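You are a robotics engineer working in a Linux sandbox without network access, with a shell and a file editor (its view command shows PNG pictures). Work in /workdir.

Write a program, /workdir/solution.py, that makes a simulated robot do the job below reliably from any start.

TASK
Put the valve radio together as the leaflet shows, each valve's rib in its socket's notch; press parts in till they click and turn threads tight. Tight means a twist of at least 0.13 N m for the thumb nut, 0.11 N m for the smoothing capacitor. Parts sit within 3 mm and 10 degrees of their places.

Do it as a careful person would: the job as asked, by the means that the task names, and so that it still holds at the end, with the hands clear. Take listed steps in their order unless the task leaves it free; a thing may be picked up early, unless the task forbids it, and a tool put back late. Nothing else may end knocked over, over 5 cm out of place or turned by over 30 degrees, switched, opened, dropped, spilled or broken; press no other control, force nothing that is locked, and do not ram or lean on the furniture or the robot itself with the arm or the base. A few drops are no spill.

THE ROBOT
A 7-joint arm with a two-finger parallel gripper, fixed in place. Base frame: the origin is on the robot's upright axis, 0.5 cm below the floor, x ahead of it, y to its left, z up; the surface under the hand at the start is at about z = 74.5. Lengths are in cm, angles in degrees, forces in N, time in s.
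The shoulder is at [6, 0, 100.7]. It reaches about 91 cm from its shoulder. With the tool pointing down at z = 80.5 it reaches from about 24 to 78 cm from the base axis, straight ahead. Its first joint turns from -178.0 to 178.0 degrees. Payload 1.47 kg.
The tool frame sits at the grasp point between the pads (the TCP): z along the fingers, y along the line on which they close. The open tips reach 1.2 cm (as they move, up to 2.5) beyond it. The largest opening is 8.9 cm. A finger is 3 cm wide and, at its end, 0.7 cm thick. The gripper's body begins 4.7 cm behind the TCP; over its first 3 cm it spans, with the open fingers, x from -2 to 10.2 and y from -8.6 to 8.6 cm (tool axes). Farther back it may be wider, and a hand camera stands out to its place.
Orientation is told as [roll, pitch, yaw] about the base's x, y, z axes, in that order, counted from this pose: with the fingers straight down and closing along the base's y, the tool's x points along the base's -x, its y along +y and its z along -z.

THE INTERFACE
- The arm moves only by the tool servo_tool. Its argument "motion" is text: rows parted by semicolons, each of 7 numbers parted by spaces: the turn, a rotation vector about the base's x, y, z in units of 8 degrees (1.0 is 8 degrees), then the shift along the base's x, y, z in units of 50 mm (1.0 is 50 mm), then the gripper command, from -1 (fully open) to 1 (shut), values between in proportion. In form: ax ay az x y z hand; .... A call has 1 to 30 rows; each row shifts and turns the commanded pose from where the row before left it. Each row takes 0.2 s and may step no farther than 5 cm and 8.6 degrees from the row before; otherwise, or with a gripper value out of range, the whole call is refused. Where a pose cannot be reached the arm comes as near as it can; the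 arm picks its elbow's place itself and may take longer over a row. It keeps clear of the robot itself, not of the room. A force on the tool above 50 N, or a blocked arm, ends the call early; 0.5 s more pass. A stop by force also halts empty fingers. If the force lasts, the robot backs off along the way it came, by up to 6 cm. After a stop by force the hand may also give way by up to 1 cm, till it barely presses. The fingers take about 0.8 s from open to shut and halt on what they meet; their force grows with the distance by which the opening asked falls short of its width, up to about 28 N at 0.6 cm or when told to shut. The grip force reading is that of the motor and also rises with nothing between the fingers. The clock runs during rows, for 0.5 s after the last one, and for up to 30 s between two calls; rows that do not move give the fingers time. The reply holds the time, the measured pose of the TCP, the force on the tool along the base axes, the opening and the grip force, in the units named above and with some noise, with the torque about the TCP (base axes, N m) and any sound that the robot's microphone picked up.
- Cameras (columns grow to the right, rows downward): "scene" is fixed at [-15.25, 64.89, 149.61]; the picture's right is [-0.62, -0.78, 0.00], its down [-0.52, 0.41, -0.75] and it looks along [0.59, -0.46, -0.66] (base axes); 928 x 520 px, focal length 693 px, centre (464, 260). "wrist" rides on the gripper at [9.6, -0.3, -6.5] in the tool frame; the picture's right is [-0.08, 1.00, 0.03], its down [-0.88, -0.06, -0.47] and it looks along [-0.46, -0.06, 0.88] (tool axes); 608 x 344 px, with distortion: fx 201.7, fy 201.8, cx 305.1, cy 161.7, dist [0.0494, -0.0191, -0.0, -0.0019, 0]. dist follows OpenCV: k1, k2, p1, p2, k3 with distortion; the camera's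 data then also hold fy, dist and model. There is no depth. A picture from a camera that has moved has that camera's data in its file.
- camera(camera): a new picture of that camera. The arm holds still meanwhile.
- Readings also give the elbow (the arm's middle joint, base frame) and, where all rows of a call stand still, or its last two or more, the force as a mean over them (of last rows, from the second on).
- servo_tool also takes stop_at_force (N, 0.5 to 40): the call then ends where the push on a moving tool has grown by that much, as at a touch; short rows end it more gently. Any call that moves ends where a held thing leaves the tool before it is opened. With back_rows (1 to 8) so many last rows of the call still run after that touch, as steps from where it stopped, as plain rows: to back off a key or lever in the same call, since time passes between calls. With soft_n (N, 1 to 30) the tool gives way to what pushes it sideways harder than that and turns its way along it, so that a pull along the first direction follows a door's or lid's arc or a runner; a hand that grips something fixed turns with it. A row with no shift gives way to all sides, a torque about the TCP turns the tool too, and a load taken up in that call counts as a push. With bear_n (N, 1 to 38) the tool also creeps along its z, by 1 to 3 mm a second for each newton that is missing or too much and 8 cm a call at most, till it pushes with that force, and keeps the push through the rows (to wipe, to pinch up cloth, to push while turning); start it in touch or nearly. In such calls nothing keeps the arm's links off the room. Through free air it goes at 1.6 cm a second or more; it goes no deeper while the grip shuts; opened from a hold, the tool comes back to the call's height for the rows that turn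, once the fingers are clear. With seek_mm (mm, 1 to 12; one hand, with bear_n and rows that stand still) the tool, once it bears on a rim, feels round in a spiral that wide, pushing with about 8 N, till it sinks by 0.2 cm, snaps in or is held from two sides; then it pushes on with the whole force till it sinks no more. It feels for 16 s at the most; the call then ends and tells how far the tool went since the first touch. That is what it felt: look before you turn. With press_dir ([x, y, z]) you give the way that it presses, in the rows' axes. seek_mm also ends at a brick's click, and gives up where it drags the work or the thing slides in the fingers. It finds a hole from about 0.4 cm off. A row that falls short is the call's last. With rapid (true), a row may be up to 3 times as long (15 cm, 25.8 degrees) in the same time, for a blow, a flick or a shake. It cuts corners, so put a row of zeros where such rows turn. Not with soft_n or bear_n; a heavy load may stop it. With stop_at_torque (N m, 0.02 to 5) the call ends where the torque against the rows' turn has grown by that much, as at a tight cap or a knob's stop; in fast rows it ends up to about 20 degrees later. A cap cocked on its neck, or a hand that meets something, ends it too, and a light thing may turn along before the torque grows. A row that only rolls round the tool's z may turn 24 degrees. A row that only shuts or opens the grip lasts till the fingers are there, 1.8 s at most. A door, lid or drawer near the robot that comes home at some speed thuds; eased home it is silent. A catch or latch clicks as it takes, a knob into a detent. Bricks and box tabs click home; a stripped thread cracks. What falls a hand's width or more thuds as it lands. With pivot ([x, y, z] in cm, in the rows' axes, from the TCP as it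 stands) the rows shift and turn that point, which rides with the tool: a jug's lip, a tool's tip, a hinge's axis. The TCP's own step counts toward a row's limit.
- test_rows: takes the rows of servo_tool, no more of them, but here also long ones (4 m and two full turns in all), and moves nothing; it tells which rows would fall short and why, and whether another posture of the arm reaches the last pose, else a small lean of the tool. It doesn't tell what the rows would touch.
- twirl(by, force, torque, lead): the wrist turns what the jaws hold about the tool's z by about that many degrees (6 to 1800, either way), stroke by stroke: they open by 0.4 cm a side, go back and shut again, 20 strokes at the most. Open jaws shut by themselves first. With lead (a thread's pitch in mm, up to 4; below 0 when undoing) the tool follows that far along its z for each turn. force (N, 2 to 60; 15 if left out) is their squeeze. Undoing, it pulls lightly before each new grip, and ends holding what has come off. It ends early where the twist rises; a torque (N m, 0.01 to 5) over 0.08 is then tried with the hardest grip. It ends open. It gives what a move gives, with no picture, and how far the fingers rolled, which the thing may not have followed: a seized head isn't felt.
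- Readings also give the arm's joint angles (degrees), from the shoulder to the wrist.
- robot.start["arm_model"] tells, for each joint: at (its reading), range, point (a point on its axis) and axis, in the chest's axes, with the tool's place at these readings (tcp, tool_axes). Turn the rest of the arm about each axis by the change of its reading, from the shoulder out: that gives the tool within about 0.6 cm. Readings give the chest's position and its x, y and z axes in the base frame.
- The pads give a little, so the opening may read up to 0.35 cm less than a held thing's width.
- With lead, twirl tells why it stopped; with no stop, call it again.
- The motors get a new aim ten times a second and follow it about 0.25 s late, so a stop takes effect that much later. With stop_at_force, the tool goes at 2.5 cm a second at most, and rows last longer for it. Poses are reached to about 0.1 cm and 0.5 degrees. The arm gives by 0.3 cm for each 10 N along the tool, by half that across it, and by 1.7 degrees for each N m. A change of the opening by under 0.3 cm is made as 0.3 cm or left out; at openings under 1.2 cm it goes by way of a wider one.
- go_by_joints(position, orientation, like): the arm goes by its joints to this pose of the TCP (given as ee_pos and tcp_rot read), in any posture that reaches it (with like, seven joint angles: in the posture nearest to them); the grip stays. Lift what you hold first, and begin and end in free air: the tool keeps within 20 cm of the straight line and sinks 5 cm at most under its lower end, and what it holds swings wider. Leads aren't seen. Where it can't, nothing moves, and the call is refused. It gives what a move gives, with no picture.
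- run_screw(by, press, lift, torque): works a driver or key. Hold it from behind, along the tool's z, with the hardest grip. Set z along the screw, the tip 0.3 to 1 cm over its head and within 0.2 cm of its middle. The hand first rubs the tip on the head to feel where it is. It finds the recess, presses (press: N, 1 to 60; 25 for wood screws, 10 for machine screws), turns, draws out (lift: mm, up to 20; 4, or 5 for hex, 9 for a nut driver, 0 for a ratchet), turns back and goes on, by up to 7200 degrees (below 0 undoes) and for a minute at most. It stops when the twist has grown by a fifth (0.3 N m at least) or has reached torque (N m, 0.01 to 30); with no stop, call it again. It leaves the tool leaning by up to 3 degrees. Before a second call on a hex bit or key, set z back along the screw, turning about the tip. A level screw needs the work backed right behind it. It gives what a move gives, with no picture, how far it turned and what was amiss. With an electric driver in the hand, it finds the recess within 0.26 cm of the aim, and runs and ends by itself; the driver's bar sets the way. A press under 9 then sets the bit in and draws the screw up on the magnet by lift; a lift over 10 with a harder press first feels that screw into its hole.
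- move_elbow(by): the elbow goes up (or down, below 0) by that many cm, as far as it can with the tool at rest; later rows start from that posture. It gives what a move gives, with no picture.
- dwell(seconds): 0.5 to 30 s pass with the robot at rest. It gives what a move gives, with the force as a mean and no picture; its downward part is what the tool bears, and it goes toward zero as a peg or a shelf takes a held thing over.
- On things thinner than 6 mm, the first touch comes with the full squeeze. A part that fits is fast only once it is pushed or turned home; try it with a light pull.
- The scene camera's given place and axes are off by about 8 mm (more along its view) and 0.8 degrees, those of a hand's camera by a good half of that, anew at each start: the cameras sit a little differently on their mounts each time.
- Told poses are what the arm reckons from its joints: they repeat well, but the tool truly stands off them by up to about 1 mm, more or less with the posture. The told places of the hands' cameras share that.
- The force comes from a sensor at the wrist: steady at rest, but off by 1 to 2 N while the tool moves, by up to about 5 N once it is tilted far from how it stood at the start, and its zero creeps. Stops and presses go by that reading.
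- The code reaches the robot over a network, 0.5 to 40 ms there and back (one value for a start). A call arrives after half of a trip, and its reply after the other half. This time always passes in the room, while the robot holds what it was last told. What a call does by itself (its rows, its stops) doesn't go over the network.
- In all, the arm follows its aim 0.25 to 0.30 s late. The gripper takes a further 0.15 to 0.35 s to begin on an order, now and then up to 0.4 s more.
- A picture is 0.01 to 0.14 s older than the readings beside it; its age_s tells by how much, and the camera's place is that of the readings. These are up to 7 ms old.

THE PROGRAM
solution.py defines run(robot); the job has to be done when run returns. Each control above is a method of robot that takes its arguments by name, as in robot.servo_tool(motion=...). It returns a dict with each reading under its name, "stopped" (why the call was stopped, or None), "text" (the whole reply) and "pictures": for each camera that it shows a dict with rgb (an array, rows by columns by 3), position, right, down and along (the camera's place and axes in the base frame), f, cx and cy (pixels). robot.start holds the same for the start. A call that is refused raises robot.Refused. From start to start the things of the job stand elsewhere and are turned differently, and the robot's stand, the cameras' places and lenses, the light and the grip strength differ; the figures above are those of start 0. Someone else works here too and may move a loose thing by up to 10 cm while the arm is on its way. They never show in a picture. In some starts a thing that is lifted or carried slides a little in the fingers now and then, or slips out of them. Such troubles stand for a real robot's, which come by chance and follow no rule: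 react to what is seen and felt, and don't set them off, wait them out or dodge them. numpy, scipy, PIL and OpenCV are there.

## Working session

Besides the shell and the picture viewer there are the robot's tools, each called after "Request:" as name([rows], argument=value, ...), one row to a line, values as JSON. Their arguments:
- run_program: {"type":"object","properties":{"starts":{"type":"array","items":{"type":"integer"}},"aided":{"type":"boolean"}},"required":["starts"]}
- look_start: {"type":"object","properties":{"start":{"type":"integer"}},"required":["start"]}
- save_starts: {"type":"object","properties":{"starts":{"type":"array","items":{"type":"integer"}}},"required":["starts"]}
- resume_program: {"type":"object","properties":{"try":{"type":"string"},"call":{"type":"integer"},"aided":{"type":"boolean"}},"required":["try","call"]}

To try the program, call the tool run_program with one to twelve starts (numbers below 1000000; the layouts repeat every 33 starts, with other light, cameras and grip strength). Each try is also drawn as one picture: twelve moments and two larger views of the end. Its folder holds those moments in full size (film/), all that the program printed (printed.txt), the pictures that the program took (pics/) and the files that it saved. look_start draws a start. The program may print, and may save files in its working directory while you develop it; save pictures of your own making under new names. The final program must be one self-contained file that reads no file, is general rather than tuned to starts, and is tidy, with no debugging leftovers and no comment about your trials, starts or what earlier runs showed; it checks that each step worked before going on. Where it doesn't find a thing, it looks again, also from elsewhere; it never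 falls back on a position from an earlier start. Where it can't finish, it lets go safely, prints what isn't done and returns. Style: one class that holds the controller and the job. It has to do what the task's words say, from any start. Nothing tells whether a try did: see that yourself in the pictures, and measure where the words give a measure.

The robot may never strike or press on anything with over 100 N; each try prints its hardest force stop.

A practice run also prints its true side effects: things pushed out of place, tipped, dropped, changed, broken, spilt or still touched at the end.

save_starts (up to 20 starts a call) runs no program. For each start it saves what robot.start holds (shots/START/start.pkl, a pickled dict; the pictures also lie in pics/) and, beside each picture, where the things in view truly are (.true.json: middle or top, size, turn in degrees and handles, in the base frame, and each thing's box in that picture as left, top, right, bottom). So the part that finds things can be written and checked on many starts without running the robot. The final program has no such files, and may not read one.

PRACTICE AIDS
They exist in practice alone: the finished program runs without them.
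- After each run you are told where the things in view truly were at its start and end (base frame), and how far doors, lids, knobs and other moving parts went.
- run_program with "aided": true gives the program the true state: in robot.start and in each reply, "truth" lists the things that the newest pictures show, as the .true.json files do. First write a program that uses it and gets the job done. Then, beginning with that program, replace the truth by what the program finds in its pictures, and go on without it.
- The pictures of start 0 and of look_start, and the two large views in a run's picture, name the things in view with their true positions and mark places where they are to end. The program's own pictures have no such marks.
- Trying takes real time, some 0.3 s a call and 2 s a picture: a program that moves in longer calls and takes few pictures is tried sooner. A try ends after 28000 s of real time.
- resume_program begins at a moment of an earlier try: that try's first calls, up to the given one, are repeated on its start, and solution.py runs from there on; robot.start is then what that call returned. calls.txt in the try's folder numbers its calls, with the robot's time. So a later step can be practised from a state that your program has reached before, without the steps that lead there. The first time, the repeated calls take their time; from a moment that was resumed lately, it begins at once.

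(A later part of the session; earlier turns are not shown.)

View /tmp/last_1039.png

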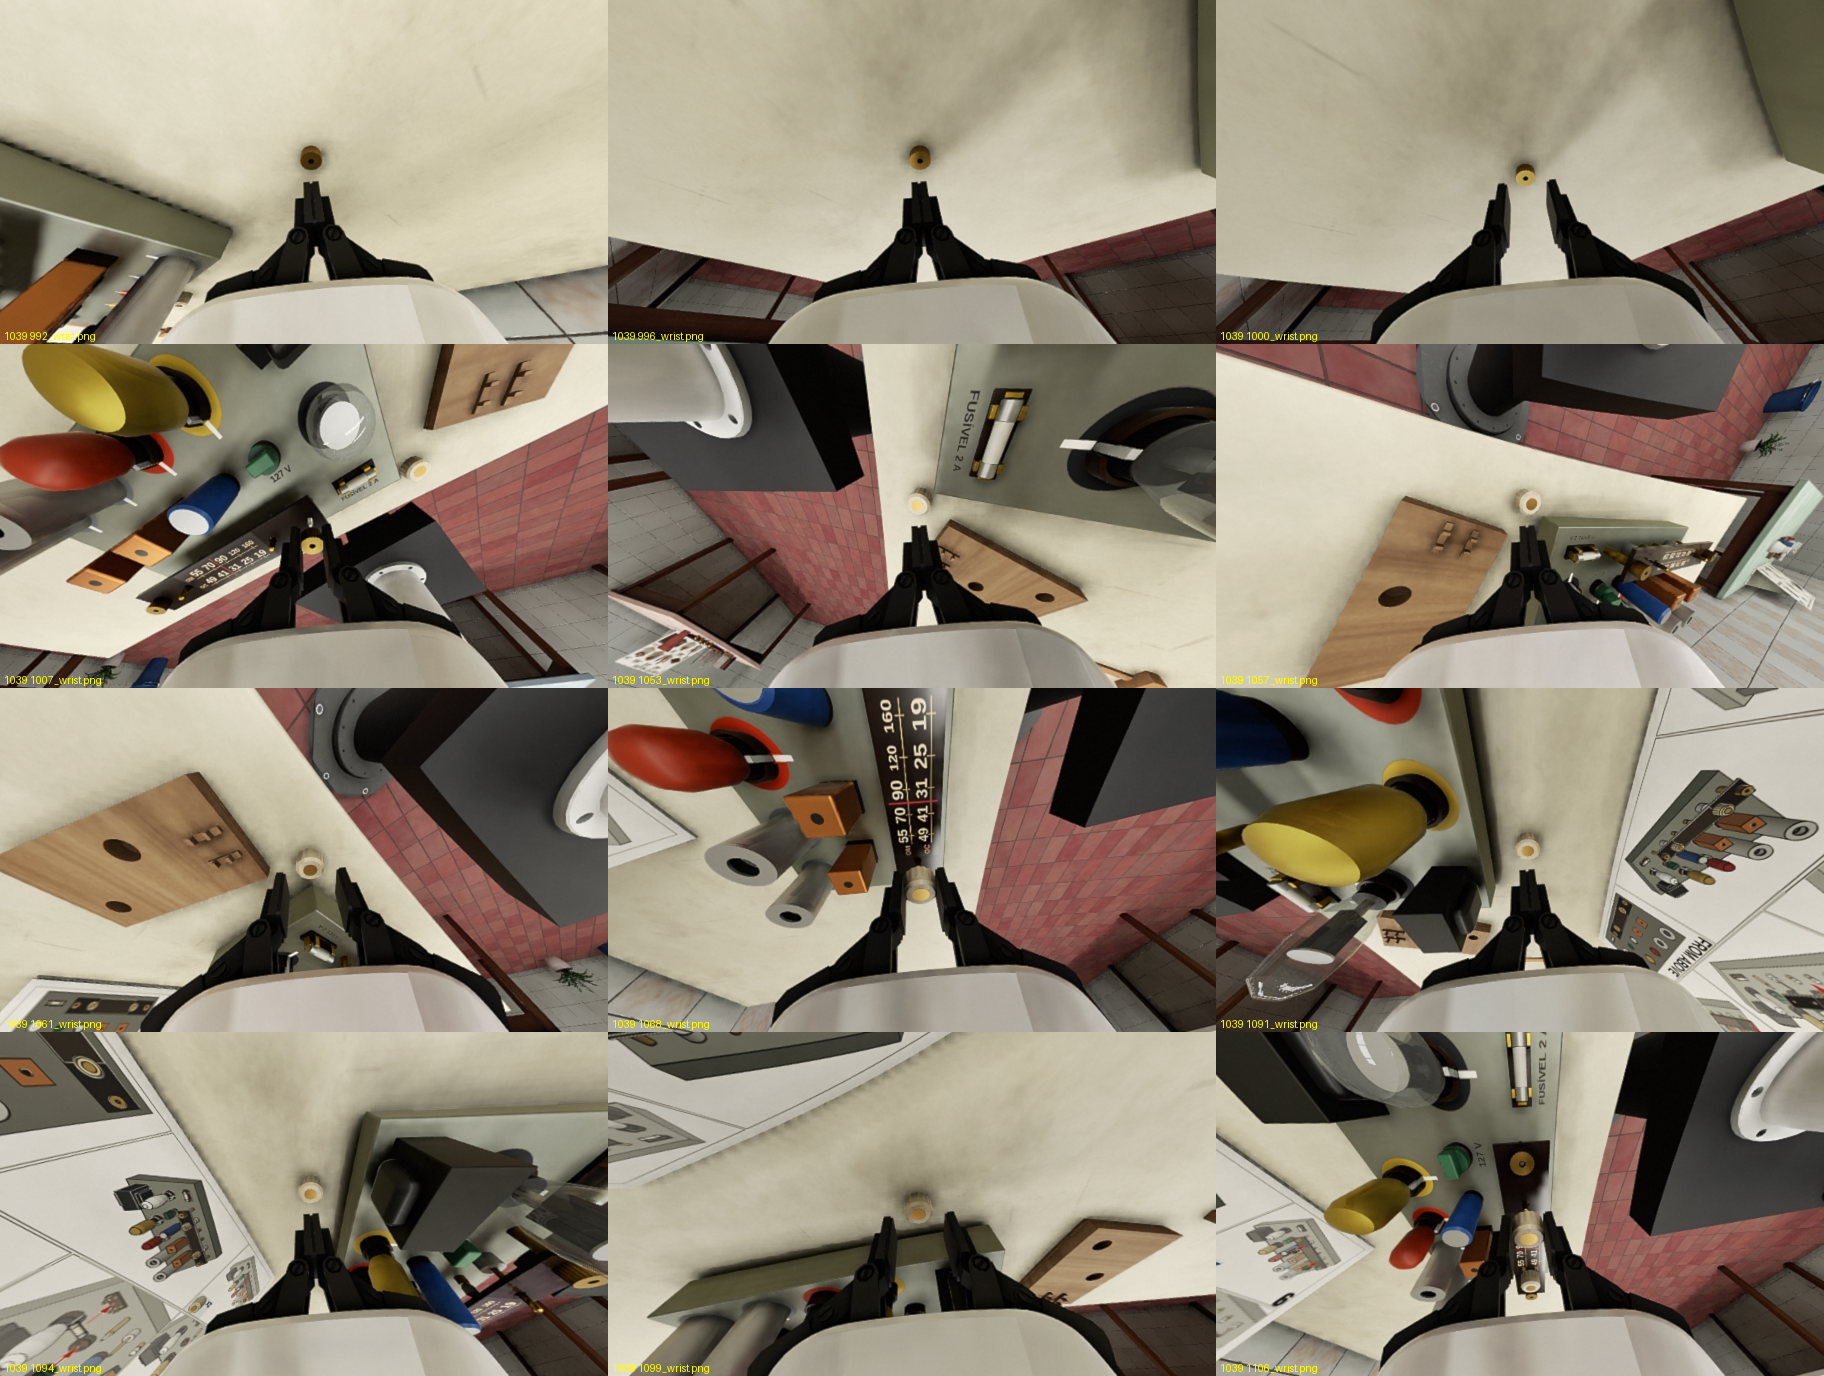

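View /tmp/last_1040.png

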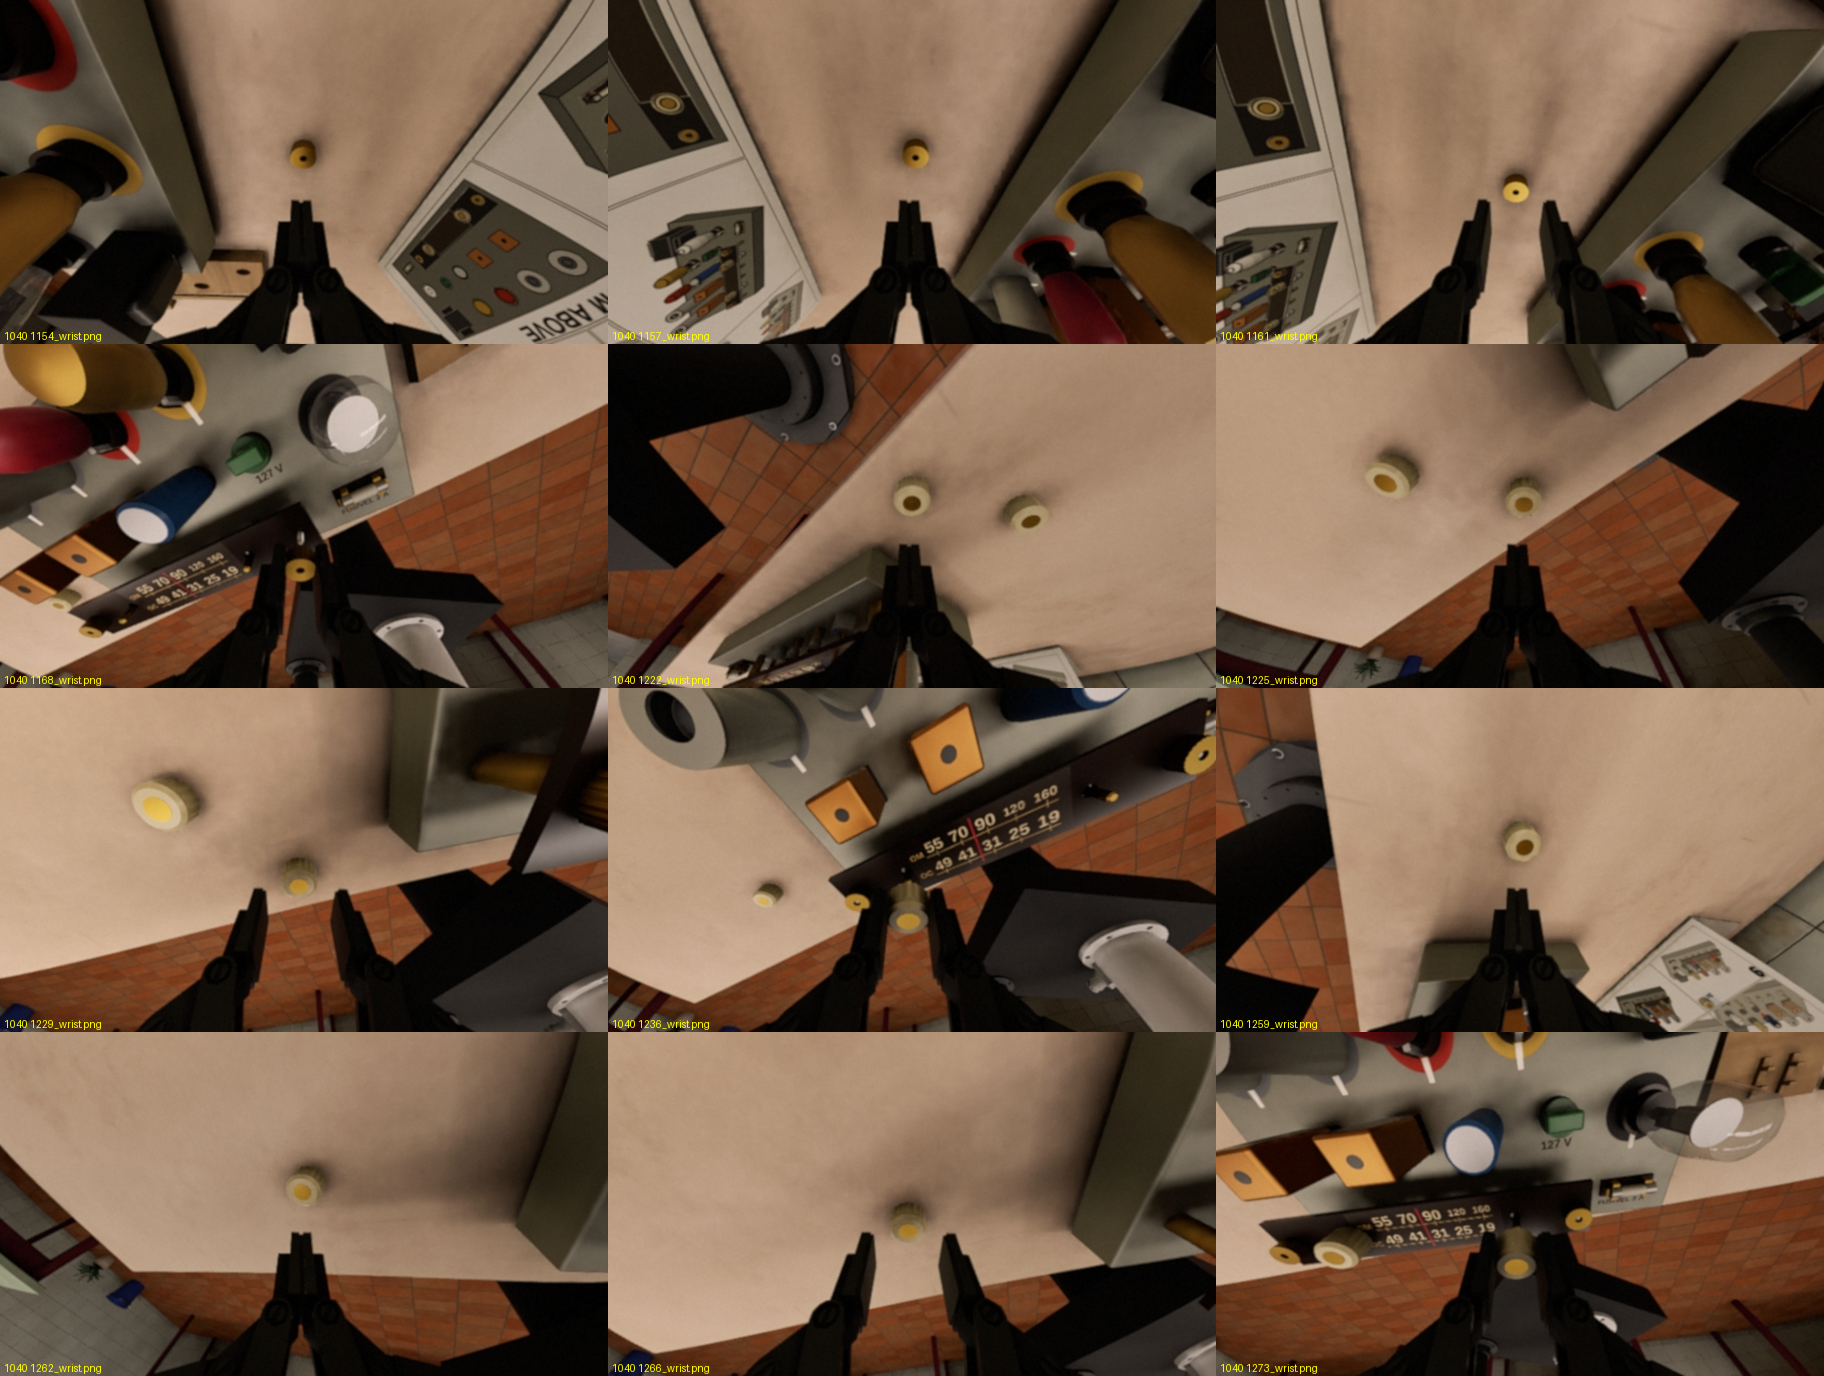

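View /tmp/last_1042.png

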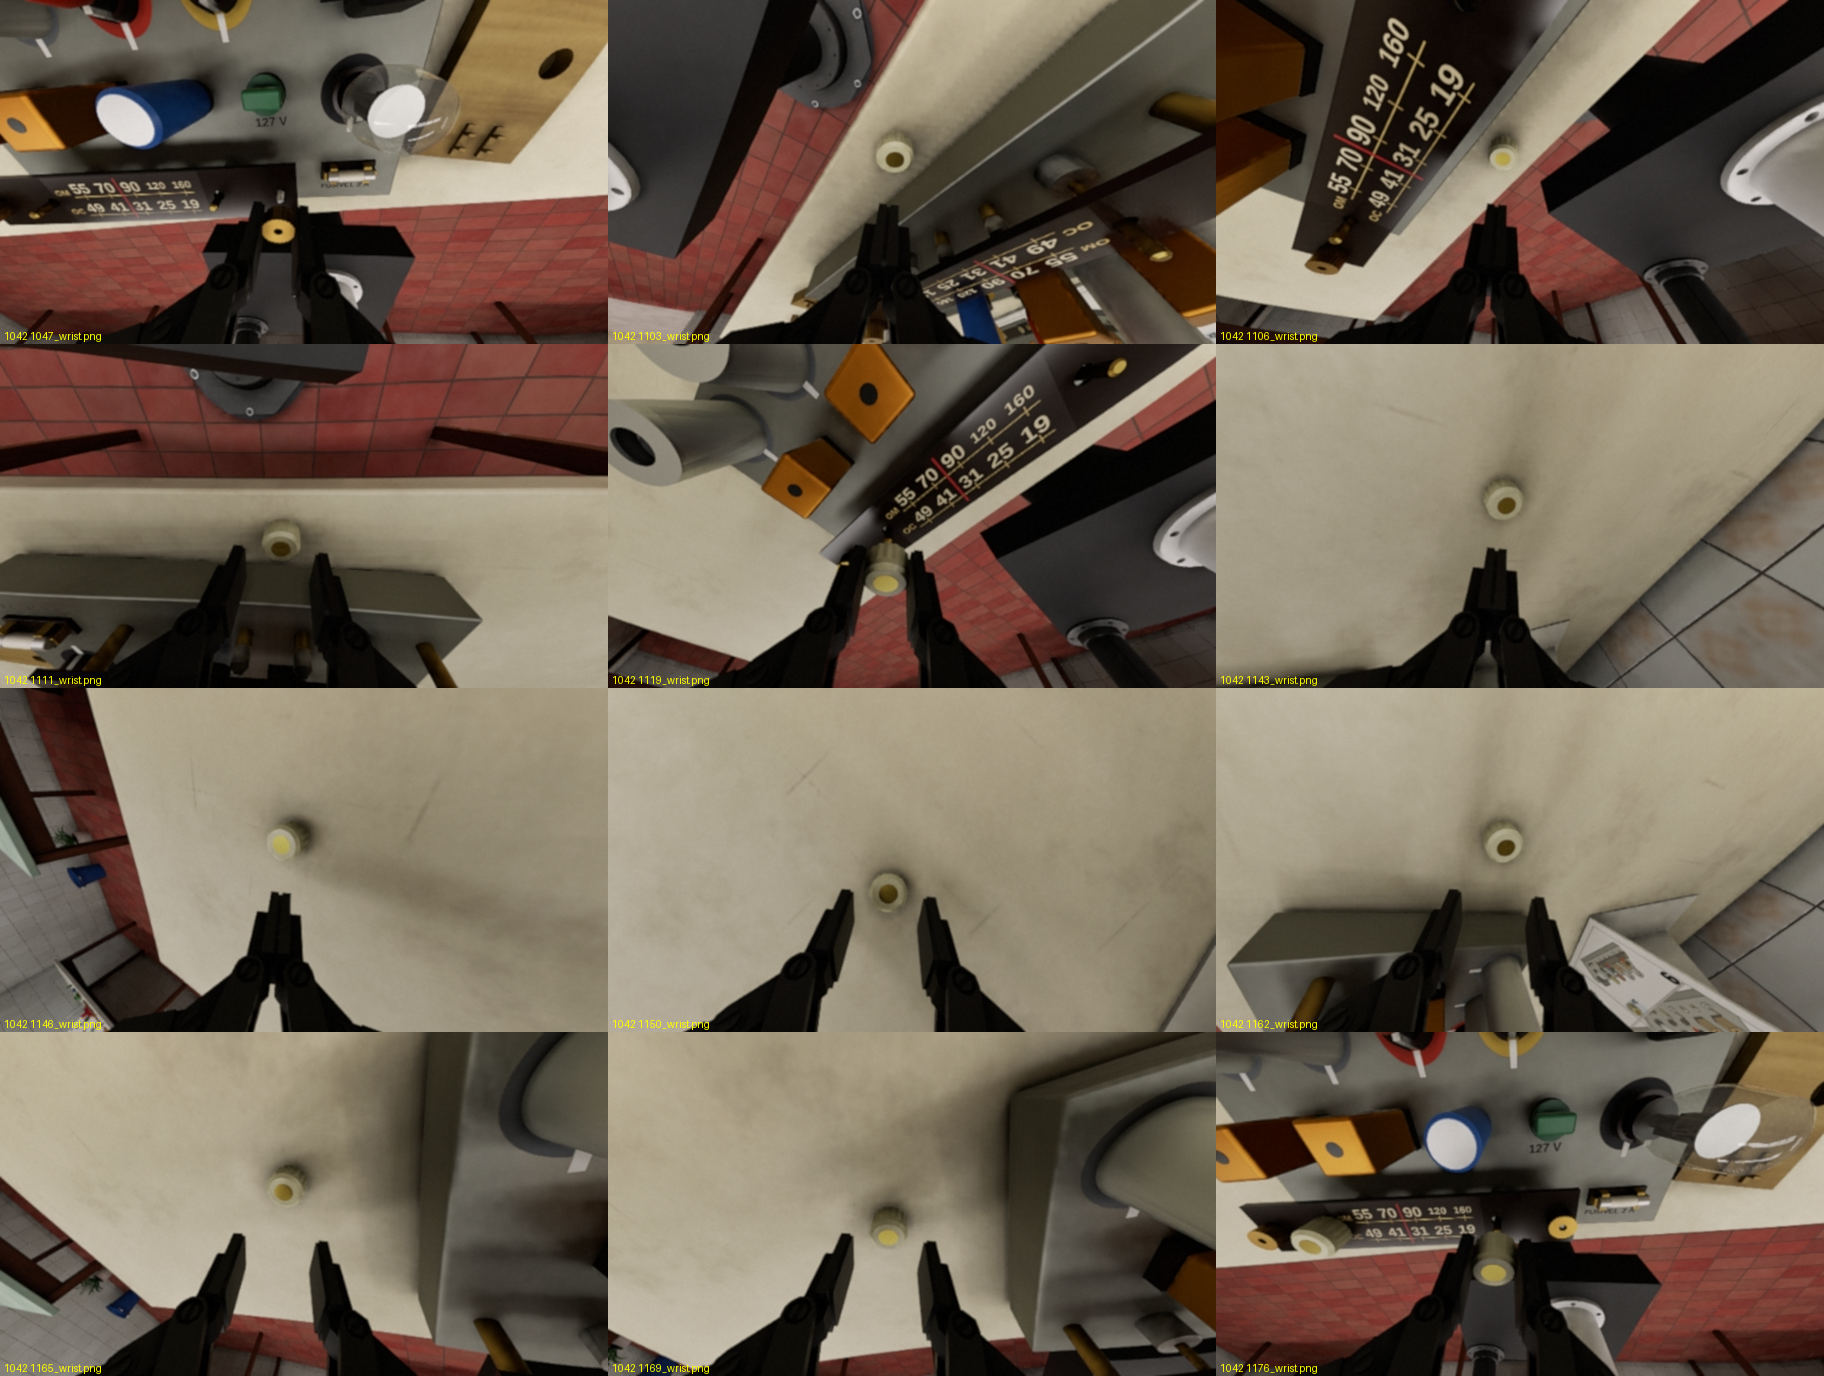

